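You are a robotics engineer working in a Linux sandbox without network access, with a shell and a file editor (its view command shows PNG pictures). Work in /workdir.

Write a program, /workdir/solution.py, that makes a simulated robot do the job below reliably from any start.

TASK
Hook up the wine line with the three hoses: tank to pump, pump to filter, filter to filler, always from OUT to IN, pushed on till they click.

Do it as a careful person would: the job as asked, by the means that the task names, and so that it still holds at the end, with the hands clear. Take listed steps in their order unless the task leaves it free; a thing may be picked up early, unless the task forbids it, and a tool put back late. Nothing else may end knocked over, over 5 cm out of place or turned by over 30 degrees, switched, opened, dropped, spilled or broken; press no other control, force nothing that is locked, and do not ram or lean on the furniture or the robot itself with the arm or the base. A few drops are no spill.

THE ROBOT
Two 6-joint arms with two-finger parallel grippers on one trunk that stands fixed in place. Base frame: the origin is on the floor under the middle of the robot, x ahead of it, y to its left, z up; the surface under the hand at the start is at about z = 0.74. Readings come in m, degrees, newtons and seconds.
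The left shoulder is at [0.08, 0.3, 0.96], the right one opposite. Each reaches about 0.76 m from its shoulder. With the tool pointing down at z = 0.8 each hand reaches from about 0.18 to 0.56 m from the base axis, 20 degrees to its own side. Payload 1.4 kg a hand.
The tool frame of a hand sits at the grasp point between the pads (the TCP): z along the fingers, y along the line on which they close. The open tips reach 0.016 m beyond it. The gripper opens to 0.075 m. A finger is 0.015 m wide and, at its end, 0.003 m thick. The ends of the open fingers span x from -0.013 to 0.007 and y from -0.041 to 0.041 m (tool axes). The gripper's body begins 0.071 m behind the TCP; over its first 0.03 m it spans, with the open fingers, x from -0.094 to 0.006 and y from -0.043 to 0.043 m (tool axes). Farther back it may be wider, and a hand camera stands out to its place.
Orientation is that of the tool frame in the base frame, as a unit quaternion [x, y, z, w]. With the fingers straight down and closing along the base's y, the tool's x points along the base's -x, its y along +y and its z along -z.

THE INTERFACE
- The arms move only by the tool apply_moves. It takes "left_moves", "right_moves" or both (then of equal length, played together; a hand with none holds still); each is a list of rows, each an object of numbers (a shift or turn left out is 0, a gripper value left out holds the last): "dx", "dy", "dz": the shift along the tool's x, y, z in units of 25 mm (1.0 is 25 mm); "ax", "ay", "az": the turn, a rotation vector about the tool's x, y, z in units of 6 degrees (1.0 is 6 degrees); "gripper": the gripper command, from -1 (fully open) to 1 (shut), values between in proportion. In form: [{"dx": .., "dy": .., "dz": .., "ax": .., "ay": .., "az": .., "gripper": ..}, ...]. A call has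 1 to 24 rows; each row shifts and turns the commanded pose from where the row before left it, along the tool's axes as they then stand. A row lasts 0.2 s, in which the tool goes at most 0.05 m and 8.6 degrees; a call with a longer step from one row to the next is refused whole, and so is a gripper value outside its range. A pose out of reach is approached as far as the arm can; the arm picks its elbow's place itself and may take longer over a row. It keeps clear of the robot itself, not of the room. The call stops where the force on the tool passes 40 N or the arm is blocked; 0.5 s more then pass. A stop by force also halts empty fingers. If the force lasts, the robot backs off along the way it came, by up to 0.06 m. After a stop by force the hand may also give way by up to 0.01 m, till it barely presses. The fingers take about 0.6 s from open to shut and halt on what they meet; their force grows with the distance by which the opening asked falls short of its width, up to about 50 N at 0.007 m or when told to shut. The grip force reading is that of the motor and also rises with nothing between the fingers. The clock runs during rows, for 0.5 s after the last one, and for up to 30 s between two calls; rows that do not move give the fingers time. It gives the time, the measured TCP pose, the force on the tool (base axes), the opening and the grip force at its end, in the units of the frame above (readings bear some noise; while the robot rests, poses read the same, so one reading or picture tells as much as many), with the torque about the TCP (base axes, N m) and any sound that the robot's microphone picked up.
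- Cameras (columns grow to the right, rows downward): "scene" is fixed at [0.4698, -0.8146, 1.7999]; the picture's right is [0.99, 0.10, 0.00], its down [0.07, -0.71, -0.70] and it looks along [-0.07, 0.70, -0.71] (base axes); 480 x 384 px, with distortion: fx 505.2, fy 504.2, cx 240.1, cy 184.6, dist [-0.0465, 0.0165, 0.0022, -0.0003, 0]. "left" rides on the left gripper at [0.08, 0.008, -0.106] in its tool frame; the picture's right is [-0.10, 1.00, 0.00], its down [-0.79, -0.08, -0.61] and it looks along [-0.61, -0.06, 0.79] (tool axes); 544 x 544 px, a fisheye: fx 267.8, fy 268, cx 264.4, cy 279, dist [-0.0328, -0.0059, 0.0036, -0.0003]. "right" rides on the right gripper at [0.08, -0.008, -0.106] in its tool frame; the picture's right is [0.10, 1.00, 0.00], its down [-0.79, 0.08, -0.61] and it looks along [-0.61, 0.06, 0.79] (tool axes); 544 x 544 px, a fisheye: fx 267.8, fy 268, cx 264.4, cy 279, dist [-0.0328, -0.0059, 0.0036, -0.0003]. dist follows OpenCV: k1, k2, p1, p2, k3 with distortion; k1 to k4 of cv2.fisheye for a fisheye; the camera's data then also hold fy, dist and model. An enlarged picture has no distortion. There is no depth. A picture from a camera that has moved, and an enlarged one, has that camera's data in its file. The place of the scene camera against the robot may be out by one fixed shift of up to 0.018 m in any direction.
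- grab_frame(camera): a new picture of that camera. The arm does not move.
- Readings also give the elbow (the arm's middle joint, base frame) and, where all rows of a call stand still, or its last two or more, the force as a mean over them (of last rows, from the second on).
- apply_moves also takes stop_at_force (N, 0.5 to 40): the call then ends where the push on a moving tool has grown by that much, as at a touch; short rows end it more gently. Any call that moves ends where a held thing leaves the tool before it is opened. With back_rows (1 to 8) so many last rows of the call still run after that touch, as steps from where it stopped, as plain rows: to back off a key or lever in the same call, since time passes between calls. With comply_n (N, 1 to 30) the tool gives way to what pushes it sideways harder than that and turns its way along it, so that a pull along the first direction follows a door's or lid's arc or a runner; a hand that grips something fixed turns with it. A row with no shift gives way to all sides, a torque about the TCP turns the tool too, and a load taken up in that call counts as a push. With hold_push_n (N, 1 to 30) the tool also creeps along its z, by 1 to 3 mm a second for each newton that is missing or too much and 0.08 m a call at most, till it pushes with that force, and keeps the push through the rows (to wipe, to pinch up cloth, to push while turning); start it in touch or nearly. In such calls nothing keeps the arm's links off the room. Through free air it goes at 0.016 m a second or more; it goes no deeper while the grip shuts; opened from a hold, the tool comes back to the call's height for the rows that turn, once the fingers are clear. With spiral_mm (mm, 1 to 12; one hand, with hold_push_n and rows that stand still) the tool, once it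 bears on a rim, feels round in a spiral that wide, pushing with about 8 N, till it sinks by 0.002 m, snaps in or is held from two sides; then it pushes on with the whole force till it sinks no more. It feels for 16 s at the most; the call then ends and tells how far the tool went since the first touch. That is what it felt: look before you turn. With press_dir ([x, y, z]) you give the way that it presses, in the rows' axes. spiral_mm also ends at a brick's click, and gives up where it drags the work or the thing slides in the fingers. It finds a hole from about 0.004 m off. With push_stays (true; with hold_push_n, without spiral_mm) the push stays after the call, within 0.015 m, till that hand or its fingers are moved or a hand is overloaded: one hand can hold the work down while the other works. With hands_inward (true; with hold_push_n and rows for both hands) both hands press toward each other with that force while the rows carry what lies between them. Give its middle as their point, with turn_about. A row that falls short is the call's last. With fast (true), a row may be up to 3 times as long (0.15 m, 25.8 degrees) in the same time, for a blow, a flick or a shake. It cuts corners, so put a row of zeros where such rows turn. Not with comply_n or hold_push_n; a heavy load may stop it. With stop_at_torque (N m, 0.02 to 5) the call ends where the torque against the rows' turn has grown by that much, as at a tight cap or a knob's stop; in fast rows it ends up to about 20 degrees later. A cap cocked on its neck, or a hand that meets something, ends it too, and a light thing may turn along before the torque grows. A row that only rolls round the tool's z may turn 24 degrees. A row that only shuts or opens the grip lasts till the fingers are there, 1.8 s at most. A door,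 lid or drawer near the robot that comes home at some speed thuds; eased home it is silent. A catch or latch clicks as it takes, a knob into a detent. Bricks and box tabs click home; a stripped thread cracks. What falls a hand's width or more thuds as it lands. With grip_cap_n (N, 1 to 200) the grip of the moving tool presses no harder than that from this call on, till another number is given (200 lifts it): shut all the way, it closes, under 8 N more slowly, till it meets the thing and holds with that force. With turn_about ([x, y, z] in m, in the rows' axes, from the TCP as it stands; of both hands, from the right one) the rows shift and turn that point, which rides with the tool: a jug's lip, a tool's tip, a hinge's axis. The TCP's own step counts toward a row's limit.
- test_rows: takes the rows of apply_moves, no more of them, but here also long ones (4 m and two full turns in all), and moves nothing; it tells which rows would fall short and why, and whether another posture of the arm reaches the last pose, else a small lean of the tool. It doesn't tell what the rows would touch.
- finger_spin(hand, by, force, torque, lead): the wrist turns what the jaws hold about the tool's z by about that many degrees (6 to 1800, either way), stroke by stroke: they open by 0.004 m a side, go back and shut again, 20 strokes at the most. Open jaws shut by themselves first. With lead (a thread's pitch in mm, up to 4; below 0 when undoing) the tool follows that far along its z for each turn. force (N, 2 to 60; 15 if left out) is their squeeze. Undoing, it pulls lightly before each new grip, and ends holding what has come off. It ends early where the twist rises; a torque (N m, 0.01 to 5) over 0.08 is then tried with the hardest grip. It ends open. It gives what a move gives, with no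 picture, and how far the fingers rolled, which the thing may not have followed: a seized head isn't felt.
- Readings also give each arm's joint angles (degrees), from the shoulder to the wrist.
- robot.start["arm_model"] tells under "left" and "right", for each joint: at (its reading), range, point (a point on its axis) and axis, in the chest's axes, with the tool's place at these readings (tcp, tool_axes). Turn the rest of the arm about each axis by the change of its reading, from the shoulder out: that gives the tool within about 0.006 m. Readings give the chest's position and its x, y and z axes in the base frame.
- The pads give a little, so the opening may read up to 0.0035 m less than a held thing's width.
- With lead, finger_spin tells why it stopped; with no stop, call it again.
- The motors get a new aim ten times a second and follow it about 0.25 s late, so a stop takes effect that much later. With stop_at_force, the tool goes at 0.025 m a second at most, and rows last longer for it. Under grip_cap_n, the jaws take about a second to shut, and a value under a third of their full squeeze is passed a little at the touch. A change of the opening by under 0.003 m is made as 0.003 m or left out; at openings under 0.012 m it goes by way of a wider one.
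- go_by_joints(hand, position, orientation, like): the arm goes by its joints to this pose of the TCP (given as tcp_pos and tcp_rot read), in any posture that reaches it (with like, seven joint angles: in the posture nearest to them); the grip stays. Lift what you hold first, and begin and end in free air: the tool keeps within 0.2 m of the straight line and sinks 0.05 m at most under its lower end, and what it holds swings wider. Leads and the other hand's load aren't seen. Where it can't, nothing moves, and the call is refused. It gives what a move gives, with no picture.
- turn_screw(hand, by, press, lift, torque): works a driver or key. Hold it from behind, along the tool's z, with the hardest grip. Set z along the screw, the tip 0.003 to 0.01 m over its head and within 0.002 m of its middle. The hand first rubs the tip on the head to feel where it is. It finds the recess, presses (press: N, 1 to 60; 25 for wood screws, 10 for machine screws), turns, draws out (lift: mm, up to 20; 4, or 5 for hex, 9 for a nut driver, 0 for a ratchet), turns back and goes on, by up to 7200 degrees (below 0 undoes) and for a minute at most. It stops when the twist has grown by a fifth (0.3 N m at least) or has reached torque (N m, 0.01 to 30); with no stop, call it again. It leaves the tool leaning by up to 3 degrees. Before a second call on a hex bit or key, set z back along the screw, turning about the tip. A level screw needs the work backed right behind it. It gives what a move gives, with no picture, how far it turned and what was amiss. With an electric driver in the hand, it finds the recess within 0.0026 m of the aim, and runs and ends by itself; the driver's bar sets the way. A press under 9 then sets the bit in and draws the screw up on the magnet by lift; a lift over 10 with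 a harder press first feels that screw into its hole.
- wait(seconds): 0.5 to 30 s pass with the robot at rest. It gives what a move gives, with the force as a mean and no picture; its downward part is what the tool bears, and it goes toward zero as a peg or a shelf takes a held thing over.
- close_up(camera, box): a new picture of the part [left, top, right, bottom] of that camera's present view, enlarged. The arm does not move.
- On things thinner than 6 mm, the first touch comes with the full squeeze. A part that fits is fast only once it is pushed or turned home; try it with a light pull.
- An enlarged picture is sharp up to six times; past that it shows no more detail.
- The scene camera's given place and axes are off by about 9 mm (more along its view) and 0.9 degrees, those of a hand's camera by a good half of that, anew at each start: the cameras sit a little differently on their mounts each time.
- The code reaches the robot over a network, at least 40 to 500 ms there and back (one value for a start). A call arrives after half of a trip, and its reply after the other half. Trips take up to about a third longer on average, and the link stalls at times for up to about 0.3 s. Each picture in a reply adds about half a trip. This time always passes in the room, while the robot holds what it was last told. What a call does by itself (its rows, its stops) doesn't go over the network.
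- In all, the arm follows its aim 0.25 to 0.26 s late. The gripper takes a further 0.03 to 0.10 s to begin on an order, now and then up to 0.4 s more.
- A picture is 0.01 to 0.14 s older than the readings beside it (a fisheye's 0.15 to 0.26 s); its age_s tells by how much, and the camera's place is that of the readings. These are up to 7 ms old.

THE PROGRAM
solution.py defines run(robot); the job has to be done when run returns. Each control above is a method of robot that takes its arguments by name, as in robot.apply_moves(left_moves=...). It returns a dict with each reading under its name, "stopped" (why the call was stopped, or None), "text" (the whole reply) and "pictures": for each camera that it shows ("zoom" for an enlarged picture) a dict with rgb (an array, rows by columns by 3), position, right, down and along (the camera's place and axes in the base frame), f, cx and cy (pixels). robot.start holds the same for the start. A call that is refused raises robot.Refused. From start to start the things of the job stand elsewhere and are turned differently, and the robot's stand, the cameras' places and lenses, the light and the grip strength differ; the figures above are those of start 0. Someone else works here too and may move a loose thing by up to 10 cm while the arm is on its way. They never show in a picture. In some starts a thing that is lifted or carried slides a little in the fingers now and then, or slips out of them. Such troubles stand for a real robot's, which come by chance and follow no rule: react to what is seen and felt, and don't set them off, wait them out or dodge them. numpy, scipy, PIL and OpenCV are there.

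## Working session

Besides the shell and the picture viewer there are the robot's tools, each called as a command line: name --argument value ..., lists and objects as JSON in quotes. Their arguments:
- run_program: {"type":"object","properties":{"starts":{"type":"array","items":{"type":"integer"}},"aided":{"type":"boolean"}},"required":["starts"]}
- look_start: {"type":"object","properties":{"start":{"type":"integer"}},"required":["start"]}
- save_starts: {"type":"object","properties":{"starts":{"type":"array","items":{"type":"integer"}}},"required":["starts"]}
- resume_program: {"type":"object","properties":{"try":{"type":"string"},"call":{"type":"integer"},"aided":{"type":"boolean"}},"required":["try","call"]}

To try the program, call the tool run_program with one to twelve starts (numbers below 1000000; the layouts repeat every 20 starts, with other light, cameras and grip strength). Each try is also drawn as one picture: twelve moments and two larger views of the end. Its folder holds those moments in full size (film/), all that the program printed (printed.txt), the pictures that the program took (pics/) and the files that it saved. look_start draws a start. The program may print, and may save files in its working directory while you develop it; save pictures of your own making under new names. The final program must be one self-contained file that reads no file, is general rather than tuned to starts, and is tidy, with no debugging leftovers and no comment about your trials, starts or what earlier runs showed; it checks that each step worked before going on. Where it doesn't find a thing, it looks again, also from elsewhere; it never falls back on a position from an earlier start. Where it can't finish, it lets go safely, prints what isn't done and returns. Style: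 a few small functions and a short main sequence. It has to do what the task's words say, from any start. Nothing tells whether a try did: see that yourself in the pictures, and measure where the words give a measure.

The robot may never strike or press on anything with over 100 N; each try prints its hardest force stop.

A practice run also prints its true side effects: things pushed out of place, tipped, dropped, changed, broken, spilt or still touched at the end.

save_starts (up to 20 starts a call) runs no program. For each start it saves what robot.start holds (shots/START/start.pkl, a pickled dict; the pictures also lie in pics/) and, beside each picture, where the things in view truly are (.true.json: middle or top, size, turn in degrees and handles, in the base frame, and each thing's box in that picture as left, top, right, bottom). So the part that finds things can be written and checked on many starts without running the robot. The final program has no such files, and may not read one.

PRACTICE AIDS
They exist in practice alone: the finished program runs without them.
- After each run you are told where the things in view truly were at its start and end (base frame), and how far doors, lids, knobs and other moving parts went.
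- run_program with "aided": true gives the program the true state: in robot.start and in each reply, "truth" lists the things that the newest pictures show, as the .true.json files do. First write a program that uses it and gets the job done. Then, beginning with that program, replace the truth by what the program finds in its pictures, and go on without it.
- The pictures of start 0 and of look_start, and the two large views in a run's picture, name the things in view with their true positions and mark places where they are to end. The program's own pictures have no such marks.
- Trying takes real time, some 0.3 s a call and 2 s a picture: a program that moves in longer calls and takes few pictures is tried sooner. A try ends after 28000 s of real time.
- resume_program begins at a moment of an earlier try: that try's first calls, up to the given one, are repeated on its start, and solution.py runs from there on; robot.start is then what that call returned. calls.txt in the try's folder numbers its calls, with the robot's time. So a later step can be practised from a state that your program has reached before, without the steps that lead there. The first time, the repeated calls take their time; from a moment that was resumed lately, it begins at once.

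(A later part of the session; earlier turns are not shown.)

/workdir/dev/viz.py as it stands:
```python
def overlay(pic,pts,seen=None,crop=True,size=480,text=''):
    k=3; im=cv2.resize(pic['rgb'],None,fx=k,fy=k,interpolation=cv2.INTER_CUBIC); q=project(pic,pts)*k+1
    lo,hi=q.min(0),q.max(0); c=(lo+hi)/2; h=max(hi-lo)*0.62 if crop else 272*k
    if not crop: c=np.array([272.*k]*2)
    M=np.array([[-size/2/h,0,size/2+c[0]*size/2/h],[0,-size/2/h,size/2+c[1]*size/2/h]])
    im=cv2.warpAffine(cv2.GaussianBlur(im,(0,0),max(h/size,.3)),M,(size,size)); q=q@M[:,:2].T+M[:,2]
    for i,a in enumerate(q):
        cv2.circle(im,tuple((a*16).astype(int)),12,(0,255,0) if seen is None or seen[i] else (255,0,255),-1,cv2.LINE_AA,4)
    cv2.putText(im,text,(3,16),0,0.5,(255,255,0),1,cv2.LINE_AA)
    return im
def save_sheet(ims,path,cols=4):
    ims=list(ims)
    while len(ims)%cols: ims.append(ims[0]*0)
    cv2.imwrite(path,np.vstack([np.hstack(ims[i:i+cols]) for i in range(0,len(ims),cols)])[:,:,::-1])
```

View /tmp/m2.png

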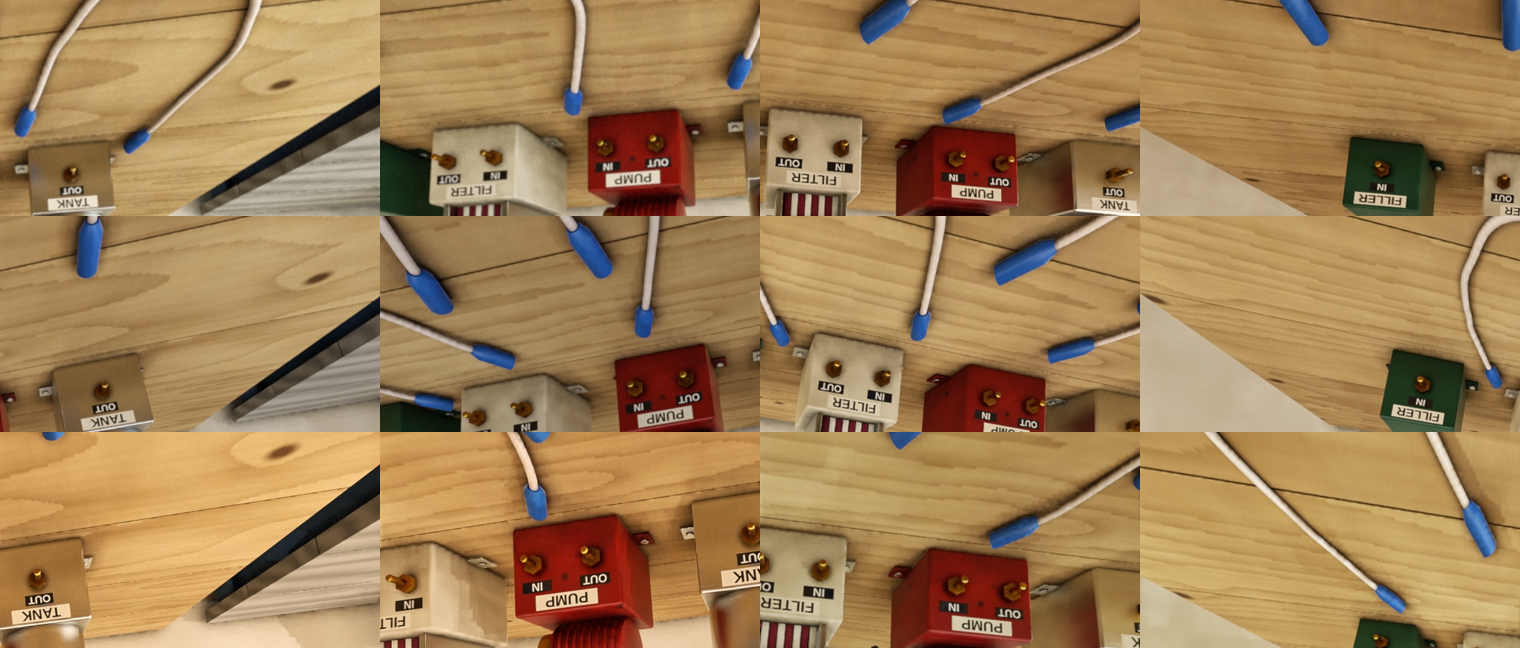

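```bash
cd /workdir/dev; cat mk.sh; wc -l p*.py; cat p3_job.py
```

```text
#!/bin/bash
cd /workdir/dev
if [ "$1" = final ]; then cat p1_head.py p1b_tips.py p1c_map.py p2_hand.py p3_job.py > ../solution.py
else cat p1_head.py p1b_tips.py p1c_map.py p2_hand.py p3_job.py viz.py debug.py > ../solution.py; fi
python3 -c "exec(open('/workdir/solution.py').read())"
  357 p1_head.py
   30 p1b_tips.py
  118 p1c_map.py
  134 p2_hand.py
  585 p3_job.py
 1224 total


def take_turn(hands, y):
    """The hand on the side of y; the other one gets out of its way."""
    hand, other = hands if y > 0 else hands[::-1]
    other.park()
    return hand


# ---------------------------------------------------------------- the grip

GRIP_TILT, UPRIGHT = 45, -8
GRIP_POINT, GRIP_OPENING = np.array([-25, 0, -7]) * MM, 0.033


def gripping(coupling, offset=0.0, tilt=GRIP_TILT):
    """The pose of the tool that holds a coupling, or stands off from it by an offset in the coupling's axes."""
    rot = coupling[1] @ tool_rot(tilt)
    return place(coupling, GRIP_POINT + offset) - rot @ FINGERTIP, rot


def room(tool, ports):
    """The room to spare for a hand at this pose: to the machines, what is plugged on them, and the robot's stand."""
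    faces = [port.place[0] - 0.028 - 0.045 * (port.filled and abs(port.place[1] - tool[0][1]) < 0.045) for port in ports]
    return min(min(faces) - place(tool, HAND_OUTLINE)[:, 0].max(), room_behind(tool))


# ---------------------------------------------------------------- finding the machines and the hoses

class Port:
    """front: the machine's name and its ports from left to right. centre: the origin of that front."""

    def __init__(self, front, word, centre):
        self.front, self.word, self.centre = front, word, centre
        self.offset = port_offsets(front[1])[word] * MM * Y
        self.place = centre + self.offset
        self.filled, self.clicked, self.traced = False, False, False
        self.pushes, self.draws, self.misses = 0, 0, 0
        self.snags = []  # where a hose for it was taken and would not come

    def __str__(self):
        return f"{self.front[0]} {self.word}"

    def check(self, short):
        """Whether the port is done, given how far short of home a coupling is seen on it.

        A click may go unheard, and a small gap that outlasts push after push is an error of sight.
        """
        if short > 0.02:
            self.clicked, self.traced, self.pushes = False, False, 0
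        self.filled = (self.clicked or self.pushes > 1) and short < min(0.1 + 0.5 * self.pushes, 2) * MM
        return self.filled


def search_fronts(pic, fronts, near, half_width, half_depth):
    """For each machine that shows near a point: the share of its edges that fit, its front and its pose."""
    matches = match_fronts(pic, fronts, (near, np.eye(3)), spaced(half_depth, 0.012), spaced(6, 3), half_width, 0.06, MM)
    found = {}
    for front, (score, pose) in sorted(matches.items(), key=lambda match: -match[1][0]):
        if score > 0.5 and front[0] not in found and all(np.linalg.norm(pose[0] - f[2][0]) > 0.08 for f in found.values()):
            pose, count = fit_front(pic, front, pose, 0.012, 3)
            pose, count = fit_front(pic, front, pose, 0.004, 3)
            found[front[0]] = count / len(front_edges(*front)[0]), front, pose
    return found


def find_ports(hands):
    """Read the machines' labels, from more than one place if need be."""
    fronts = [(name, words) for name in PORT_WORDS for words in permutations(PORT_WORDS[name])]
    known = {}
    for views, y in enumerate((0.2, -0.2, 0.35, -0.35, 0.05, -0.05)):
        hand = take_turn(hands, y)
        hand.open(0.075)
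        hand.move((np.array([0.34, y, TABLE + 0.21]), tool_rot(GRIP_TILT)))
        for aside in (0.13, -0.13):
            near = np.array([0.55, y + aside, TABLE + PORT_HEIGHT * MM])
            for name, (share, front, pose) in search_fronts(hand.look(near + 0.03 * Z, 0.17), fronts, near, 0.16, 0.12).items():
                if share > known.get(name, (0.9,))[0]:
                    upright = hand.pose[0] + within(pose, pose[0] - hand.pose[0] + pose[0])
                    known[name] = share, front, np.array([*upright[:2], near[2]])
        if len(known) == len(PORT_WORDS):
            return {(name, word): Port(front, word, centre) for name, (_, front, centre) in known.items() for word in front[1]}
    raise Trouble("cannot find " + ", ".join(set(PORT_WORDS) - set(known)))


def view_from_above(hands, link, aside):
    """Pictures of the table before a link's machines, with the camera put in place by one machine's front."""
    middle = (link[0].centre + link[1].centre) / 2 + aside * Y
    hand = take_turn(hands, middle[1])
    hand.travel((np.array([0.32 + (middle[0] - 0.5) / 2, middle[1], TABLE + 0.29]), tool_rot(10)))
    hand.open(0)
    fits = [(*fit, port) for port in link
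            for fit in search_fronts(hand.look(port.centre + 0.02 * Z, 0.12), [port.front], port.centre, 0.06, 0.04).values()]
    if not fits or max(fit[0] for fit in fits) < 0.6:
        raise Trouble("no machine shows from above")
    _, _, seen, port = max(fits, key=lambda fit: fit[0])
    pics = [hand.look(np.array([0.33, middle[1] + y, TABLE]), 0.24) for y in (0.27, 0, -0.27)]
    return [dict(pic, position=port.centre + within(seen, pic["position"]),
                 **{axis: pic[axis] @ seen[1] for axis in ("right", "down", "along")}) for pic in pics]


def lying(point, degrees, ahead):
    """The pose of a coupling on the table whose mouth is so far ahead of a point (x, y)."""
    rot = turn(degrees * Z)
    return np.array([*point, TABLE + PROFILE[0, 1]]) + rot @ X * ahead, rot


class Overview:
    """The hoses' ends: first the given plugs, then the loose couplings; and which of them share a hose."""

    def __init__(self, pics, plugs, ports):
        self.plugs, self.ports, self.eye = plugs, ports, pics[0]["position"]
        self.blue, self.white = table_map(pics)
        spots = {port: self.shadow(port.place - (NUT_DEPTH * MM + LENGTH / 2) * X) for port in ports if port.filled}
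        self.ends = [(spots[port], 0.0) for port in plugs]
        self.ends += [right_way_round(self.white, at, degrees) for at, degrees in find_couplings(self.blue, self.white)
                      if all(np.linalg.norm((at - spot) / [0.045, 0.028]) > 1 for spot in spots.values())]
        self.loose = range(len(plugs), len(self.ends))
        raised = 0.035 * (np.arange(len(self.ends)) < len(plugs))  # a hose looks longer off the table
        self.hoses = [hoses_from(self.white, end, self.ends, HOSE_LENGTH + raised + more)
                      for end, more in zip(self.ends, raised)]
        costs = np.array([[cost for cost, _ in row] for row in self.hoses])
        self.costs = np.minimum(costs, costs.T)
        self.mates = pair_up(self.costs, tuple(range(len(costs))))[1]

    def shadow(self, point):
        """Where a point above the table shows on the map."""
        return (self.eye + (point - self.eye) * (MAP_LEVEL - self.eye[2]) / (point[2] - self.eye[2]))[:2]

    def end_for(self, port, other):
        """The free end of the hose on the link's other port, or else the outermost loose end that may serve."""
        if other.filled and self.plugs.index(other) in self.mates:
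            return self.mates[self.plugs.index(other)]
        ends = [end for end in self.loose if not (other.filled and end in self.mates)]
        return max(ends, key=lambda end: (port.place - other.place)[1] * self.ends[end][0][1], default=None)

    def evidence(self, link):
        """How strongly the view tells that one hose joins a link's ports, from -1 to 1."""
        pair, ends = [self.plugs.index(port) for port in link], range(len(self.ends))
        together = self.costs[tuple(pair)] + pair_up(self.costs, tuple(end for end in ends if end not in pair))[0]
        costs = self.costs.copy()
        costs[pair, pair[::-1]] = np.inf
        return np.clip((pair_up(costs, tuple(ends))[0] - together) / 10, -1, 1)


class Hose:
    """A loose end on the map: its coupling, the hose behind it as far as it lies flat, and what else lies about.

    stray: the hose's other end does not show.
    """

    def __init__(self, view, end):
        self.view, self.end, self.coupling = view, end, lying(*view.ends[end], LENGTH / 2)
        mate, self.stray = view.mates.get(end), end not in view.mates
        if self.stray:
            _, track = best_track(view.white, *view.ends[end], HOSE_LENGTH)
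        else:
            (cost, track), (back_cost, back) = view.hoses[end][mate], view.hoses[mate][end]
            track = track if cost < back_cost + 5 else back[::-1]
        self.track = track if mate in view.loose else track[:len(track) // 2]
        own = np.zeros(MAP_SIZE, np.uint8)
        for points, width in ((track, 15), (place(self.coupling, np.outer([-8, -30], X * MM)), 32)):
            cv2.polylines(own, [((points[:, :2] - MAP_CORNER) / MM)[:, ::-1].round().astype(np.int32)], False, 1, width)
        self.own = np.dstack([view.blue * own, view.white * own]).astype(np.float32)
        self.others = smooth(np.maximum(view.white, view.blue) * (1 - own), 2)

    def hindrance(self, grip, tilt=GRIP_TILT):
        """How much is in the way of a hand that grips there. Under 1 it is free."""
        fingers = np.array(list(product(range(-36, -9, 4), range(-24, 25, 4), [0]))) * MM
        return (on_map(self.others, place(grip, fingers)).max() / 0.55
                + max(0, -room(gripping(grip, tilt=tilt), self.view.ports)) / 0.003)

    def other_near(self, point):
        """The end of another hose that lies near a point, if any."""
        for end in set(self.view.loose) - {self.end, self.view.mates.get(self.end)}:
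            if np.linalg.norm(self.view.ends[end][0] - point[:2]) < 0.05:
                return Hose(self.view, end)
        return None

    def handholds(self):
        """Poses at which to take the hose, each with a cost: far from the coupling, or along with another hose.

        Between two places where another hose comes close, it may run along on top, unseen.
        """
        path = np.vstack([place(self.coupling, np.outer([0, -1, -2, -3, -4], X * STRIDE))[:, :2], self.track])
        touched = on_map(ndimage.maximum_filter(self.others, 35), path) > 0.55
        shared = ndimage.binary_closing(np.pad(touched, 14), np.ones(13))[14:-14]
        yield self.coupling, 1.5 * shared[3]
        for i in range(7, len(path) - 2):
            degrees = (heading(path[i - 2] - path[i + 2]) + 90) % 180 - 90
            yield lying(path[i], degrees, -GRIP_POINT[0]), 1.5 * shared[i - 2:i + 3].any() + min(0.08 * i - 0.48, 0.01 * i + 0.6)

    def way_out(self, least, snags):
        """Where and with what tilt to take the hose, and how to shift it, by at least so far, to free its coupling.

        Shifts along the hose are preferred: across it, it springs back. A stray hose is pulled out by this end.
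        """
        at, rot = self.coupling
        shifts = [np.array([x, y, 0]) for x in spaced(0.13, 0.01) for y in spaced(0.08, 0.01) if np.hypot(x, y) > least]
        if self.stray:
            shifts = [by for by in shifts if by[:2] @ unit(at[:2] - self.track[-1]) > 0.07]
        margins = 0.4 * least * np.array([X + Y, X - Y, -X + Y, -X - Y])
        shift = min(shifts, key=lambda by: np.linalg.norm(by @ rot * [1, 2, 0]) / 0.06
                    + sum(self.hindrance((at + by + margin, rot)) for margin in margins) / 2)
        options = []
        for (grip, cost), tilt in product(self.handholds(), (GRIP_TILT, UPRIGHT)):
            cramped = max(0, -room(gripping(grip, shift @ grip[1], tilt), self.view.ports)) / 0.01
            twisted = max(0, abs(heading(grip[1] @ X)) + tilt / 2 - 67) / 15
            spot = place(grip, GRIP_POINT)
            barred = 0.7 * (on_map(self.others, np.linspace(spot, spot + shift, 40)).max() > 0.55)
            snagged = 2 * sum(np.linalg.norm(spot - snag) < 0.04 for snag in snags)
            options.append((cost + self.hindrance(grip, tilt) + cramped + twisted + barred + snagged, grip, tilt, shift))
        return min(options, key=lambda option: option[0])[1:]

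    def drift(self, pic, point):
        """How far from its place on the map a picture from close by shows the hose round a point."""
        near = np.pad(np.dstack(table_map([pic])).astype(np.float32), ((100, 100), (100, 100), (0, 0)))
        i, j = ((point[:2] - MAP_CORNER) / MM).astype(int) + 100
        stencil = np.pad(self.own, ((100, 100), (100, 100), (0, 0)))[i - 30:i + 61, j - 50:j + 51]
        scores = cv2.matchTemplate(near[i - 60:i + 91, j - 80:j + 81], stencil, cv2.TM_CCORR) / (stencil ** 2).sum()
        offsets = np.dstack(np.indices(scores.shape)) - 30
        best = np.unravel_index((scores - (offsets ** 2).sum(2) / 70 ** 2).argmax(), scores.shape)
        if scores[best] < 0.35:
            raise Trouble("the hose is not where it was")
        return np.array([*offsets[best], 0]) * MM


# ---------------------------------------------------------------- handling a coupling

ENTERED, HOME = -17.5 * MM, -6 * MM  # where the mouth is, from the foot of the nipple
BORE, LEAD = 0.5 * MM * Z, 1.1 * MM * Z  # the nipple's axis on the front, and how high over it to come in
LEVEL_VIEW, STEEP_VIEW = (np.array([-0.09, 0, 0.05]), GRIP_TILT), (np.array([-0.075, 0, 0.11]), 20)


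def see_coupling(pic, guess, offs, off_yaw, off_pitch):
    """The coupling nearest to a guess, looked for ever farther from it, and then as a kinked hose would tip it."""
    best = None, 0.5
    for pitch, off in product((0, 12, 24, -12), offs):
        if best[1] > (0.6 if pitch else 0.75):
            break
        tipped = guess[0], guess[1] @ turn(pitch * Y)
        best = max(best, fit_coupling(pic, tipped, off, off_yaw, off_pitch), key=lambda fit: fit[1])
    if best[0] is None:
        raise Trouble("the coupling is not where it was")
    return best[0]


def turned_for(hand, coupling):
    """A coupling's pose, turned to where the wrist can follow; the fingers turn it so as they close."""
    spot = place(coupling, GRIP_POINT)
    twist = heading(coupling[1] @ X) - heading(spot - hand.model["point"][0])
    rot = turn((np.clip(twist, -82, 82) - twist) * Z) @ coupling[1]
    return spot - rot @ GRIP_POINT, rot


def pick(hand, coupling, crowded=False):
    """Close in on a coupling by sight and take it; give its pose in the hand."""
    hand.open(GRIP_OPENING)
    for height, offs, off_yaw in ((0.075, (0.012, 0.024), 12), (0.04, (0.008,), 3), (0.023, (0.005,), 2)):
        hand.move(gripping(turned_for(hand, coupling), height * (Z - X / 4)), 0.03)
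        coupling = see_coupling(hand.look(place(coupling, -0.02 * X), 0.025 + offs[-1]), coupling, offs, off_yaw, 4)
    coupling = turned_for(hand, coupling)
    if crowded:
        hand.open(0.022)  # lets a finger down between two couplings
    hand.feel(gripping(coupling))
    allowed = np.array([7, 8, 4.2] if crowded else [5, 5, 3.5]) * MM
    if (np.abs((hand.pose[0] - gripping(coupling)[0]) @ coupling[1]) > allowed).any():
        raise Trouble("the fingers do not get round the coupling")
    hand.open(0)
    if abs(hand.width - 2 * PROFILE[0, 1]) > 2.5 * MM:
        raise Trouble("the fingers did not close on the coupling alone")
    return seen_from(hand.pose, coupling)


def draw_clear(hands, hose, least, port):
    """Shift a hemmed-in end over the table to where its coupling can be taken, but tear nothing off."""
    port.draws, port.misses = port.draws + 1, 0
    grip, tilt, shift = hose.way_out(least, port.snags)
    spot = place(grip, GRIP_POINT)
    hand = take_turn(hands, spot[1] + shift[1] / 2)
    try:
        hand.open(GRIP_OPENING)
        hand.travel(gripping(grip, 0.13 * Z - 0.02 * X, tilt))
        hand.move(gripping(grip, 0.07 * Z, tilt))
        grip = grip[0] + hose.drift(hand.look(spot + 0.015 * X, 0.08), spot), grip[1]
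        hand.move(gripping(grip, 0.025 * Z, tilt), 0.015)
        if not any(hand.feel(gripping(grip, -depth * Z, tilt)) for depth in (0.008, 0.03)):
            raise Trouble("the fingers do not get down to the hose")
        hand.open(0.004)
        hand.shift(0.01 * Z)
        if hand.feel((hand.pose[0] + shift, hand.pose[1]), 12):
            raise Trouble("the hose is caught")
        hand.shift(-0.005 * Z)
    except Trouble:
        port.snags.append(spot)
        raise
    finally:
        let_go(hand)


def let_go(hand):
    hand.open(GRIP_OPENING)
    back = hand.pose[1][:, 2] * [-0.05, -0.05, 0]
    back[0] = max(back[0], 0.01 - room_behind(hand.pose))
    hand.nudge(back + 0.06 * Z, 0.015)


class Docking:
    """A port, and the coupling for it, as a hand's camera sees them."""

    def __init__(self, hand, port, offset, tilt):
        self.hand, self.port, self.held = hand, port, None
        for aside in (0, 0.025, -0.025):
            hand.travel(gripping((port.place, np.eye(3)), offset + aside * Y, tilt))
            hand.open(0.075)
            found = search_fronts(hand.look(port.centre + 0.02 * Z, 0.085), [port.front], port.centre, 0.04, 0.025)
            if found:
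                self.front = found[port.front[0]][2]
                return
        raise Trouble(f"{port} does not show")

    def seat(self):
        """The pose of a coupling that is pushed home."""
        return place(self.front, self.port.offset + BORE + HOME * X), self.front[1]

    def occupant(self):
        """The pose of the coupling that is on the port, if any, and how far short of home it is."""
        pic = self.hand.look(place(self.seat(), -0.015 * X), 0.04)
        coupling, share = fit_coupling(pic, self.seat(), 0.0088, 1, 4)
        eye, mouth = (within(self.front, point) - self.port.offset - BORE for point in (pic["position"], coupling[0]))
        if share < 0.6 or np.linalg.norm(mouth[1:]) > 5 * MM:
            return None, np.inf
        return coupling, HOME - (mouth + (mouth - eye) * mouth[2] / (eye[2] - mouth[2]))[0]

    def coupling(self):
        return attached(self.hand.pose, self.held)

    def mouth(self):
        """Where the held coupling's mouth is, from the foot of the nipple."""
        return within(self.front, self.coupling()[0]) - self.port.offset - BORE

    def look(self, off):
        hand = self.hand
        if hand.width < 0.014:
            raise Trouble("the coupling slipped out")
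        pic = hand.look(place(self.front, self.port.offset + 0.012 * Z), 0.056)
        front, count = fit_front(pic, self.port.front, self.front, off, 1)
        if count < 80:
            raise Trouble(f"lost sight of {self.port}")
        self.front = place(front, self.port.offset) - self.front[1] @ self.port.offset, self.front[1]
        self.held = seen_from(hand.pose, see_coupling(pic, self.coupling(), (0.006, 0.012), 1, 8))

    def tool_for(self, mouth):
        """The tool's pose with the mouth at a place before the port, and the coupling in line with the nipple."""
        at, rot = self.coupling()
        spin = self.front[1] @ rot.T
        return at + mouth - self.mouth() - spin @ (at - self.hand.pose[0]), spin @ self.hand.pose[1]

    def check_grip(self):
        body, fingers = within(self.held, HAND_OUTLINE)[[0, 2], 0]
        if body > -6.5 * MM or fingers > -3 * MM:
            raise Trouble("the coupling has slid too far in the fingers")

    def carry(self):
        back = min(0, -0.075 - self.mouth()[0])
        self.hand.shift(np.array([back / 2, 0, 0.015]), 0.01)
        self.hand.shift(np.array([back / 2, 0, 0.05]))
        if self.hand.feel(self.tool_for(np.array([-0.075, 0, 0.022])), 22):
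            raise Trouble("the hose is caught, or the coupling slipped out")
        self.hand.move(self.tool_for(-0.055 * X), 0.015)
        self.look(0.012)

    def line_up(self):
        """Bring the mouth to the nipple's tip and onto it, from a little above: the soft arm sinks as it pushes."""
        for stand_off in (0.035, 0.027, 0.025, 0.024, 0.023):
            self.check_grip()
            self.hand.move(self.tool_for(LEAD - stand_off * X), 0.015)
            self.look(0.006)
            if stand_off < 0.03 and np.linalg.norm((self.mouth() - LEAD)[1:]) < 1 * MM:
                break
        self.hand.nudge(self.front[1] @ (LEAD - 0.017 * X - self.mouth()), 0.002)

    def entered(self):
        return self.mouth()[0] > ENTERED and np.linalg.norm(self.mouth()[1:]) < 2 * MM

    def push(self):
        """Push ever harder, till a little past the click, and ease off; False where it only bore on the rim."""
        hand, aim, on, past_click = self.hand, self.hand.angles, True, 0
        for step in range(30):
            at, rot = self.coupling()
            down = max(1.5, -0.45 * hand.force[0] - 3)  # spares the wrist at a hard push
            aim = hand.press(aim, at, 3.5 * X + (hand.force - down * Z) * [0, 0.6, 0.6],
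                             0.4 * degrees_of(self.front[1] @ rot.T))
            past_click += hand.clicked
            if step == 2:
                self.look(0.006)
                on = hand.clicked or self.entered()
            if aim is None or not on or past_click > 2 or np.linalg.norm(hand.force) > 35 or self.mouth()[0] > 3 * MM:
                break
        for _ in range(4):
            if aim is not None and hand.force[0] < -7:
                aim = hand.press(aim, self.coupling()[0], 0.6 * hand.force, np.zeros(3))
        return on

    def plug(self):
        """Push the held coupling home and let go."""
        self.hand.clicked = False
        for _ in range(4):
            if not self.entered():
                self.line_up()
            self.check_grip()
            if self.push():
                self.port.clicked |= self.hand.clicked
                self.port.pushes += 1
                return let_go(self.hand)
            self.hand.nudge(self.front[1] @ X * (-0.036 - self.mouth()[0]), 0.003)
            self.look(0.008)
        raise Trouble("the coupling does not find the nipple")

    def unplug(self):
        """Pull ever harder, till the held coupling comes off, and lay it down."""
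        hand, aim = self.hand, self.hand.angles
        for _ in range(15):
            if aim is not None and self.mouth()[0] > -0.03:
                aim = hand.press(aim, self.coupling()[0], -3.5 * X + hand.force * [0, 0.6, 0.6], np.zeros(3))
        self.port.filled = False
        lay_down(hand, self.port)


def lay_down(hand, port):
    """Put a coupling that is still in the fingers back on the table, and clear the hand."""
    if 0.003 < hand.width < GRIP_OPENING - 0.005 and hand.pose[0][2] > TABLE + 0.035:
        hand.nudge(min(0, port.place[0] - 0.13 - hand.pose[0][0]) * X, 0.01)
        hand.nudge((TABLE + 0.032 - hand.pose[0][2]) * Z, 0.01)
    let_go(hand)


@contextmanager
def clearing_up(hand, port):
    """Where a step goes wrong, nothing stays in the fingers."""
    try:
        yield
    except MISHAPS:
        lay_down(hand, port)
        raise


# ---------------------------------------------------------------- the job

PASSES, ATTEMPTS = 8, 8


def overviews(hands, link, plugs, ports):
    """One hose may hide another, so each overview of a link is taken from another place."""
    for aside in (0, 0.1, -0.1, 0.17, -0.17):
        with suppress(Trouble):
            aside += 0.03 * np.sin(2 * sum(port.draws + port.misses for port in link))
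            yield Overview(view_from_above(hands, link, aside), plugs, ports)


def find_hose(hands, link, port, ports):
    """The hose for a port. Where the end of a plugged one is hidden, its plug has to come off again."""
    other, hose = link[port is link[0]], None
    for view in overviews(hands, link, [other] if other.filled else [], ports):
        end = view.end_for(port, other)
        if end is not None:
            hose = Hose(view, end)
            if not hose.stray:
                break
    if hose:
        return hose
    if other.filled:
        take_again(hands, other, Docking.unplug)
    raise Trouble("no coupling for it in sight")


def fetch(hands, hose, port, crowded):
    """Bring a hose's coupling to an empty port and push it on."""
    port.misses += 1
    hand = take_turn(hands, hose.coupling[0][1] + port.place[1])
    docking = Docking(hand, port, *LEVEL_VIEW)
    with clearing_up(hand, port):
        docking.held = pick(hand, hose.coupling, crowded)
        docking.carry()
        docking.plug()


def serve(hands, hose, port):
    """Fetch the hose's coupling; but first draw away an end that lies before the port, or free a hemmed-in one."""
    blocker, hindrance = hose.other_near(port.place - 0.035 * X), hose.hindrance(hose.coupling)
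    if blocker and port.draws < 3:
        draw_clear(hands, blocker, 0.06, port)
    elif hose.stray or port.misses > 2 or hindrance + port.misses / 2 > min(1 + port.draws / 2, 2.5):
        if port.draws % 2:
            hose = hose.other_near(place(hose.coupling, -LENGTH / 2 * X)) or hose
        draw_clear(hands, hose, 0.03 + 0.018 * min(port.draws, 3), port)
    else:
        fetch(hands, hose, port, crowded=hindrance > 1)


def take_again(hands, port, action):
    """Take hold of the coupling that is on a port, to push it home or to pull it off."""
    hand = take_turn(hands, port.place[1])
    docking = Docking(hand, port, *LEVEL_VIEW)
    with clearing_up(hand, port):
        docking.held = pick(hand, docking.occupant()[0] or docking.seat())
        docking.look(0.012)
        action(docking)


def hook_up(hands, link, port, ports):
    """Work at a port till its coupling has clicked and is seen to sit home; tell whether it did from the first."""
    for attempt in range(ATTEMPTS + 1):
        if any(hand.popped for hand in hands):
            raise Trouble("a coupling was heard to come off")
        try:
            coupling, short = Docking(take_turn(hands, port.place[1]), port, *STEEP_VIEW).occupant()
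            if port.check(short):
                return attempt == 0
            if attempt == ATTEMPTS:
                break
            if coupling:
                take_again(hands, port, Docking.plug)
            else:
                serve(hands, find_hose(hands, link, port, ports), port)
        except MISHAPS as trouble:
            print(f"{port}: {trouble}")
    raise Trouble(f"{port} could not be hooked up")


def trace_link(hands, link, ports):
    """See whether one hose joins a link's ports; where it does not, pull off the plugs that are in doubt.

    Hoses that touch at a flat angle can't be told apart, so such a case waits till all are plugged in.
    """
    outlet, inlet = link
    outlet.traced = inlet.traced = False
    plugs, evidence = [port for port in ports if port.filled and not port.traced], 0
    for view in islice(overviews(hands, link, plugs, ports), 3):
        evidence += view.evidence(link)
        if evidence > 0.8:
            break
    low, high = (0, 0) if all(port.filled for port in ports) else (-1.5, 0.8)
    outlet.traced = inlet.traced = evidence > high
    if evidence < low:
        for port in plugs[:0:-1]:
            take_again(hands, port, Docking.unplug)
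        raise Trouble(f"the hose on {inlet} was not the one from {outlet}")


def connect(hands, link, ports):
    """Join an OUT to an IN by one and the same hose; tell whether that was done from the first."""
    ready = all([hook_up(hands, link, port, ports) for port in link])
    if not all(port.traced for port in link):
        trace_link(hands, link, ports)
    return ready and all(port.traced for port in link)


def hook_up_line(hands, ports):
    """Go along the line, from the tank on, till a whole pass finds nothing left to do."""
    links = [(ports[source, "OUT"], ports[sink, "IN"]) for source, sink in LINE]
    ports = [port for link in links for port in link]
    for _ in range(PASSES):
        for hand in hands:
            hand.popped = False
        try:
            if all([connect(hands, link, ports) for link in links]):
                return
        except MISHAPS as trouble:
            print(f"Checking the line again: {trouble}")
    raise Trouble("not sure of " + ", ".join(str(port) for port in ports if not (port.filled and port.traced)))


def run(robot):
    hands = Hand(robot, "left"), Hand(robot, "right")
    try:
        for hand in hands:
            hand.find_own_fingertips()
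        hook_up_line(hands, find_ports(hands))
        print("The line is hooked up.")
    except MISHAPS as trouble:
        print(f"The line is not hooked up: {trouble}")
    for hand in hands:
        with suppress(Trouble):
            hand.park()
```

```bash
cd /workdir/dev; cat p1_head.py
```

```text
"""Hook up the wine line: tank to pump, pump to filter, filter to filler, from OUT to IN.

The wrists truly stand some degrees off their readings, so every fine move is steered by what the
hand's own camera sees: its fingertips, the coupling, and the lettering on the machine.
A pose is a pair (origin, rotation matrix) in the base frame; x of a port or a coupling is the way
in which the coupling is pushed on.
"""
from contextlib import contextmanager, suppress
from functools import lru_cache
from itertools import islice, permutations, product

import cv2
import numpy as np
from scipy import ndimage
from scipy.spatial.transform import Rotation

MM = 0.001
TABLE = 0.74
X, Y, Z = np.eye(3)
LINE = [("TANK", "PUMP"), ("PUMP", "FILTER"), ("FILTER", "FILLER")]

# The machines' fronts, in mm: origin on the face at the ports' height, y to the left, z up.
PORT_WORDS = {"TANK": ("OUT",), "PUMP": ("IN", "OUT"), "FILTER": ("IN", "OUT"), "FILLER": ("IN",)}
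PORT_PITCH, PORT_HEIGHT, NUT_RADIUS, NUT_DEPTH, NIPPLE_DEPTH = 66, 50, 11, 5.5, 20
WORDS = {  # base line, letter height, where each letter begins
    "TANK": (36.5, 12.0, (-23.5, -13.95, -0.7, 11.8)),
    "PUMP": (36.5, 11.85, (-23.75, -12.55, -0.1, 14.1)),
    "FILTER": (36.45, 11.95, (-28.55, -18.05, -13.2, -5.0, 6.45, 17.8)),
    "FILLER": (36.6, 11.6, (-28.55, -18.2, -13.55, -3.4, 6.95, 18.15)),
    "OUT": (19.4, 8.95, (-13.4, -3.1, 5.6)),
    "IN": (19.45, 8.85, (-5.9, -2.2)),
}
LETTERS = {  # outline|hole, in hundredths of the letter height
    "A": "77,0 68,26 30,26 21,0 0,0 36,100 61,100 98,0|49,84 34,41 63,41",
    "E": "0,0 0,100 79,100 79,84 21,84 21,59 74,59 74,43 21,43 21,16 82,16 82,0",
    "F": "21,84 21,53 72,53 72,37 21,37 21,0 0,0 0,100 74,100 74,84",
    "I": "0,0 0,100 21,100 21,0",
    "K": "69,0 33,46 21,36 21,0 0,0 0,100 21,100 21,55 66,100 90,100 48,58 94,0",
    "L": "0,0 0,100 21,100 21,16 75,16 75,0",
    "M": "83,0 83,79 58,0 43,0 18,79 19,0 0,0 0,100 28,100 51,27 74,100 102,100 102,0",
    "N": "61,0 18,75 19,0 0,0 0,100 24,100 67,24 67,100 85,100 85,0",
    "O": "102,50 96,23 78,4 51,-2 24,4 6,23 0,50 6,78 24,96 51,102 78,96 96,78"
         "|81,50 73,76 51,86 29,76 21,50 29,24 51,15 73,24",
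    "P": "83,68 78,51 65,39 46,35 21,35 21,0 0,0 0,100 47,100 67,96 79,84"
         "|61,68 58,79 45,84 21,84 21,51 45,51 57,56",
    "R": "69,0 45,38 21,38 21,0 0,0 0,100 52,100 73,96 85,84 88,70 82,52 65,42 92,0"
         "|66,69 63,79 50,84 21,84 21,54 50,54 63,59",
    "T": "53,84 53,0 32,0 32,84 0,84 0,100 86,100 86,84",
    "U": "43,-2 20,2 5,16 0,37 0,100 21,100 21,38 27,21 43,15 60,21 66,38 66,100 87,100 87,38 82,16 66,2",
}

# A coupling: (distance behind its mouth, radius) of the rim, the shoulder and the rear face.
PROFILE = np.array([(0, 8.9), (30, 8.9), (38, 4.9)]) * MM
LENGTH, HOSE_RADIUS = 38 * MM, 3.5 * MM

# The hand: midway between the fingertips' corners that face the camera, in the tool frame.
FINGERTIP = np.array([5.5, 0, 15.6]) * MM


class Trouble(Exception):
    """A step did not work out."""


MISHAPS = Trouble, IndexError, ValueError, cv2.error  # a misleading picture may also derail a fit


# ---------------------------------------------------------------- geometry

def unit(v):
    return v / (np.linalg.norm(v, axis=-1, keepdims=True) + 1e-12)


def spaced(limit, step):
    """Values a step apart, round zero, that reach about to the limit on both sides."""
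    count = round(limit / step)
    return np.arange(-count, count + 1) * step


def turn(degrees):
    return Rotation.from_rotvec(degrees, degrees=True).as_matrix()


def degrees_of(rot):
    return Rotation.from_matrix(rot).as_rotvec(degrees=True)


def heading(v):
    return np.degrees(np.arctan2(v[1], v[0]))


def tool_rot(tilt, yaw=0.0):
    """Fingers down, tilted forward and then turned about the vertical."""
    return turn(yaw * Z) @ turn((180 - tilt) * Y)


def place(pose, points):
    return pose[0] + points @ pose[1].T


def within(pose, points):
    return (points - pose[0]) @ pose[1]


def attached(pose, relative):
    return place(pose, relative[0]), pose[1] @ relative[1]


def seen_from(pose, other):
    return within(pose, other[0]), pose[1].T @ other[1]


def camera_pose(pic):
    return np.asarray(pic["position"]), np.array([pic["right"], pic["down"], pic["along"]]).T


def project(pic, points):
    c = within(camera_pose(pic), points)
    if pic.get("model") == "fisheye":
        angle = np.arctan2(np.hypot(c[..., 0], c[..., 1]), c[..., 2])[..., None]
        flat = unit(c[..., :2]) * angle * np.polyval([*pic["dist"][::-1], 1], angle ** 2)
    else:
        flat = c[..., :2] / np.maximum(c[..., 2:], 1e-3)
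    return flat * [pic["f"], pic.get("fy", pic["f"])] + [pic["cx"], pic["cy"]]


def ray(pic, pixel):
    """The direction in which a pixel of an enlarged picture looks."""
    return unit(camera_pose(pic)[1] @ [pixel[0] - pic["cx"], pixel[1] - pic["cy"], pic["f"]])


def sample(image, pixels):
    pixels = pixels.astype(np.float32)
    return cv2.remap(image, pixels[..., 0], pixels[..., 1], cv2.INTER_LINEAR, borderMode=cv2.BORDER_REPLICATE)


def smooth(image, sigma):
    return cv2.GaussianBlur(image.astype(np.float32), (0, 0), sigma)


# ---------------------------------------------------------------- fitting edges

def nearest_edges(pic, image, points, across, sign, reach):
    """For each model point: the strongest edge across it, that direction, and the edge's strength.

    sign is 1 where the picture must get brighter across the edge, -1 darker, 0 for any change of colour.
    """
    at = project(pic, points)
    normal = unit(project(pic, points + across * 1e-4) - at)
    steps = np.arange(-reach - 1, reach + 1.01, 0.25)
    line = at[:, None] + normal[:, None] * steps[:, None]
    sideways = (normal[:, ::-1] * [1, -1])[:, None]
    colours = sum(sample(image, line + k * sideways) for k in (-1.5, 0, 1.5)) / 3
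    slope = ndimage.gaussian_filter1d(colours, 2, axis=1, order=1) * 4
    answer = np.where(sign[:, None] == 0, np.linalg.norm(slope, axis=2) / 1.7, sign[:, None] * slope.mean(2))
    best = (answer * np.exp(-0.25 * (steps / reach) ** 2)).argmax(1)
    strength = answer[np.arange(len(at)), best] * (np.abs(steps[best]) < reach + 0.6)
    strength *= ((at > 3) & (at < np.array(image.shape[1::-1]) - 4)).all(1)
    return at + normal * steps[best, None], normal, strength


def fit_edges(pic, model, pose, spread, reaches, faint):
    """Move a pose till the model's edges lie on the picture's; also tell which of its points do.

    spread: how far the pose may be off, in mm and degrees along its own axes. reaches: in mm.
    """
    image = smooth(pic["rgb"], 0.8)
    scale = pic["f"] * MM / np.linalg.norm(pose[0] - pic["position"])
    shift = np.zeros(6)

    def moved(v):
        return place(pose, v[:3] * MM), pose[1] @ turn(v[3:])

    for reach in reaches:
        now = moved(shift)
        points, across, sign = model(now)
        edge, normal, strength = nearest_edges(pic, image, place(now, points), across @ now[1].T, sign,
                                               max(reach * scale, 1.5))
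        trust = np.clip(strength / faint - 0.5, 0, 1)
        slack = max(reach * scale / 4, 0.4)

        def gaps(v):
            return ((project(pic, place(moved(v), points)) - edge) * normal).sum(1) / slack

        for _ in range(5):
            gap = gaps(shift)
            slopes = np.array([gaps(shift + d) - gap for d in np.eye(6) * 0.01]).T / 0.01
            weighted = slopes.T * trust / (1 + gap ** 2) ** 1.5 / 4
            stiff = 1 / np.square(spread)
            shift = shift - np.linalg.solve(weighted @ slopes + np.diag(stiff), weighted @ gap + stiff * shift)
    return moved(shift), (np.abs(gaps(shift)) < 2) & (trust > 0.3)


# ---------------------------------------------------------------- the machines' fronts

def polygon_edges(corners, sign, depth=0.0):
    """Points along a polygon of (y, z) in mm, the outward direction at each, and their sign."""
    outward = np.sign(cv2.contourArea(corners.astype(np.float32), True))
    rows = []
    for a, b in zip(corners, np.roll(corners, -1, 0)):
        count = int(np.linalg.norm(b - a) / 1.0)
        dy, dz = unit(b - a) * outward
        rows += [[-depth, *(a + (b - a) * (i + 1) / (count + 1)), 0, dz, -dy, sign] for i in range(count)]
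    return rows


def word_edges(word, middle, sign):
    base, height, begins = WORDS[word]
    rows = []
    for letter, begin in zip(word, begins):
        for i, text in enumerate(LETTERS[letter].split("|")):
            corners = np.array([c.split(",") for c in text.split()], float) * height / 100
            rows += polygon_edges(corners * [-1, 1] + [middle - begin, base], -sign if i else sign)
    return rows


def port_offsets(words):
    return dict(zip(words, (len(words) / 2 - 0.5 - np.arange(len(words))) * PORT_PITCH))


@lru_cache(None)
def front_edges(name, words):
    """The edges of a machine's lettering, labels and nuts; words are its ports from left to right."""
    box = np.array([(-1, -1), (1, -1), (1, 1), (-1, 1)])
    angles = np.radians(np.arange(0, 360, 60))
    rows = word_edges(name, 0, 1) + polygon_edges(box * [35, 8.5] + [0, 42.35], -1)
    for word, y in port_offsets(words).items():
        rows += word_edges(word, y, -1) + polygon_edges(box * [17, 6.5] + [y, 23.85], 1)
        rows += polygon_edges(np.c_[np.sin(angles), np.cos(angles)] * NUT_RADIUS + [y, 0], 0, NUT_DEPTH)
    rows = np.array(rows)
    return rows[:, :3] * MM, rows[:, 3:6], rows[:, 6]


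@lru_cache(None)
def front_stencil(name, words, grain):
    """The directions of a front's flat edges as a picture whose first pixel lies at y = 52, z = 52 mm."""
    points, across, sign = front_edges(name, words)
    flat = sign != 0
    cells = np.round((52 * MM - points[flat, 1:]) / grain).astype(int)
    stencil = np.zeros((int(37 * MM / grain), int(105 * MM / grain), 2), np.float32)
    np.add.at(stencil, (cells[:, 1], cells[:, 0]), -across[flat, 1:] * sign[flat, None] / flat.sum())
    return stencil


def match_fronts(pic, fronts, pose, depths, rolls, half_width, half_height, grain):
    """Slide the fronts over the picture, round a guessed pose; give each one's best score and pose."""
    eye = np.asarray(pic["position"])
    grey = smooth(pic["rgb"], 0.7).mean(2)
    ys = np.arange(half_width + 53 * MM, -half_width - 54 * MM, -grain)
    zs = np.arange(half_height + 53 * MM, -half_height + 14 * MM, -grain)
    grid = np.stack([np.zeros((len(zs), len(ys))), *np.meshgrid(ys, zs)], -1)
    best = {front: (-1, None) for front in fronts}
    for roll in rolls:
        rot = pose[1] @ turn(roll * X)
        for depth in depths:
            plane = pose[0] + (pose[0] - eye) * depth / within((eye, rot), pose[0])[0], rot
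            flat = np.log(smooth(sample(grey, project(pic, place(plane, grid))), 0.7) + 15)
            slope = np.stack(np.gradient(flat)[::-1], -1)
            slope /= np.sqrt((slope ** 2).sum(2, keepdims=True) + 0.06 ** 2)
            for front in fronts:
                _, score, _, (i, j) = cv2.minMaxLoc(cv2.matchTemplate(slope, front_stencil(*front, grain), cv2.TM_CCORR))
                if score > best[front][0]:
                    best[front] = score, (place(plane, grid[j, i] - [0, 52 * MM, 52 * MM]), rot)
    return best


def fit_front(pic, front, pose, off, off_degrees):
    """The exact pose of a front that lies within `off` of a guess, and how many of its edge points show."""
    _, pose = match_fronts(pic, [front], pose, spaced(off, 4 * MM), spaced(off_degrees, 1.5), off, off, 0.6 * MM)[front]
    pose, seen = fit_edges(pic, lambda _: front_edges(*front), pose, [5, 5, 5, 3, off_degrees, off_degrees],
                           (1.6, 1.2, 0.8, 0.5, 0.4), 3)
    return pose, seen.sum()


# ---------------------------------------------------------------- couplings

def blueness(rgb):
    red, _, blue = smooth(rgb, 1.0).transpose(2, 0, 1)
    return (blue - red) / (blue + red + 25)


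def ring(behind, radius, count=48):
    angles = np.linspace(0, 2 * np.pi, count, endpoint=False)
    return np.c_[np.full(count, -behind), radius * np.sin(angles), radius * np.cos(angles)]


SHELL = np.concatenate([ring(*r) for r in PROFILE])


def coupling_edges(pic, pose):
    """A coupling's outline as the camera sees it from behind, with the rings where the hose enters.

    Across each edge points away from the blue.
    """
    eye = within(pose, np.asarray(pic["position"]))
    hull = SHELL[cv2.convexHull(project(pic, place(pose, SHELL)).astype(np.float32), returnPoints=False)[:, 0]]
    hull = np.vstack([hull, hull[:1]])
    way = np.r_[0, np.cumsum(np.linalg.norm(np.diff(project(pic, place(pose, hull)), axis=0), axis=1))]
    outline = np.array([np.interp(np.linspace(0, way[-1], 140, endpoint=False), way, c) for c in hull.T]).T
    points, along = [outline], [np.roll(outline, -1, 0) - np.roll(outline, 1, 0)]
    for radius in (PROFILE[2, 1], HOSE_RADIUS):
        circle = ring(LENGTH, radius)
        circle = circle[circle[:, 1:] @ unit(eye[1:]) > -0.1 * radius]
        points.append(circle)
        along.append(np.cross(circle, X))
    points, along = np.vstack(points), np.vstack(along)
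    return points, unit(np.cross(along, points - eye)), np.zeros(len(points))


def edge_features(rgb):
    """Per pixel: the direction of any edge, as a doubled angle, and the direction in which blue ends."""
    down, right = np.gradient(np.sqrt(smooth(rgb, 0.8) + 10), axis=(0, 1))
    doubled = np.stack([(right ** 2 - down ** 2).sum(2), 2 * (right * down).sum(2)], -1)
    doubled /= (right ** 2 + down ** 2).sum(2, keepdims=True) + 0.15 ** 2
    fading = -np.stack(np.gradient(blueness(rgb))[::-1], -1)
    return np.dstack([doubled, fading / np.sqrt((fading ** 2).sum(2, keepdims=True) + 0.03 ** 2)]).astype(np.float32)


def match_coupling(pic, pose, off, off_yaw, off_pitch):
    """Slide a coupling's outline over the picture, round a guess; give the best pose for each pitch, best first."""
    eye, middle = np.asarray(pic["position"]), place(pose, -0.03 * X)
    distance = np.linalg.norm(middle - eye)
    shrink = min(1, 20 * distance / (pic["f"] * PROFILE[0, 1]))
    room = int(26 * off / PROFILE[0, 1])
    features = edge_features(cv2.resize(pic["rgb"], None, fx=shrink, fy=shrink, interpolation=cv2.INTER_AREA))
    features = np.pad(features, ((200, 200), (200, 200), (0, 0)))
    best = {}
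    for scale, pitch, yaw in product(spaced(off / distance, 0.05), spaced(off_pitch, 2), spaced(off_yaw, 2.5)):
        rot = pose[1] @ turn(yaw * Z) @ turn(pitch * Y)
        trial = eye + (middle - eye) * (1 + scale) + rot @ (0.03 * X), rot
        points, across, _ = coupling_edges(pic, trial)
        at = project(pic, place(trial, points))
        u, v = unit(project(pic, place(trial, points + across * 1e-4)) - at).T
        cells = np.round((at + 0.5) * shrink + 199.5).astype(int)
        low, high = cells.min(0), cells.max(0) + 1
        if (low < room).any() or (high + room > features.shape[1::-1]).any():
            continue
        stencil = np.zeros((*(high - low)[::-1], 4), np.float32)
        np.add.at(stencil, tuple((cells - low).T[::-1]), np.c_[u * u - v * v, 2 * u * v, u / 2, v / 2])
        window = features[low[1] - room:high[1] + room, low[0] - room:high[0] + room]
        _, score, _, found = cv2.minMaxLoc(cv2.matchTemplate(window, stencil, cv2.TM_CCORR))
        if score > best.get(pitch, (0,))[0]:
            pixel = project(pic, middle) + (np.array(found) - room) / shrink
            best[pitch] = score, (eye + ray(pic, pixel) * distance * (1 + scale) + rot @ (0.03 * X), rot)
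    return [match for _, match in sorted(best.values(), key=lambda match: -match[0])] or [pose]


def fit_coupling(pic, pose, off, off_yaw, off_pitch):
    """The exact pose of a coupling that lies within `off` of a guess, and the share of its edges that show."""
    while off > 0.009:
        pose, off, off_yaw = match_coupling(pic, pose, off, off_yaw, 0)[0], 0.55 * off, 0.7 * off_yaw
    fits = [fit_edges(pic, lambda p: coupling_edges(pic, p), guess, [5, 5, 5, 0.01, 2, min(off_yaw, 2)],
                      (0.9, 0.7, 0.5, 0.5), 2)
            for guess in [pose] + match_coupling(pic, pose, off, off_yaw, off_pitch)[:3]]
    pose, seen = max(fits, key=lambda fit: fit[1].mean())
    body = np.vstack([ring(behind, 0.006) for behind in (0.01, 0.02, 0.033)])
    blue = sample(blueness(pic["rgb"]), project(pic, place(pose, body))[None]) > 0.15
    return pose, seen.mean() * (blue.mean() > 0.33)
```

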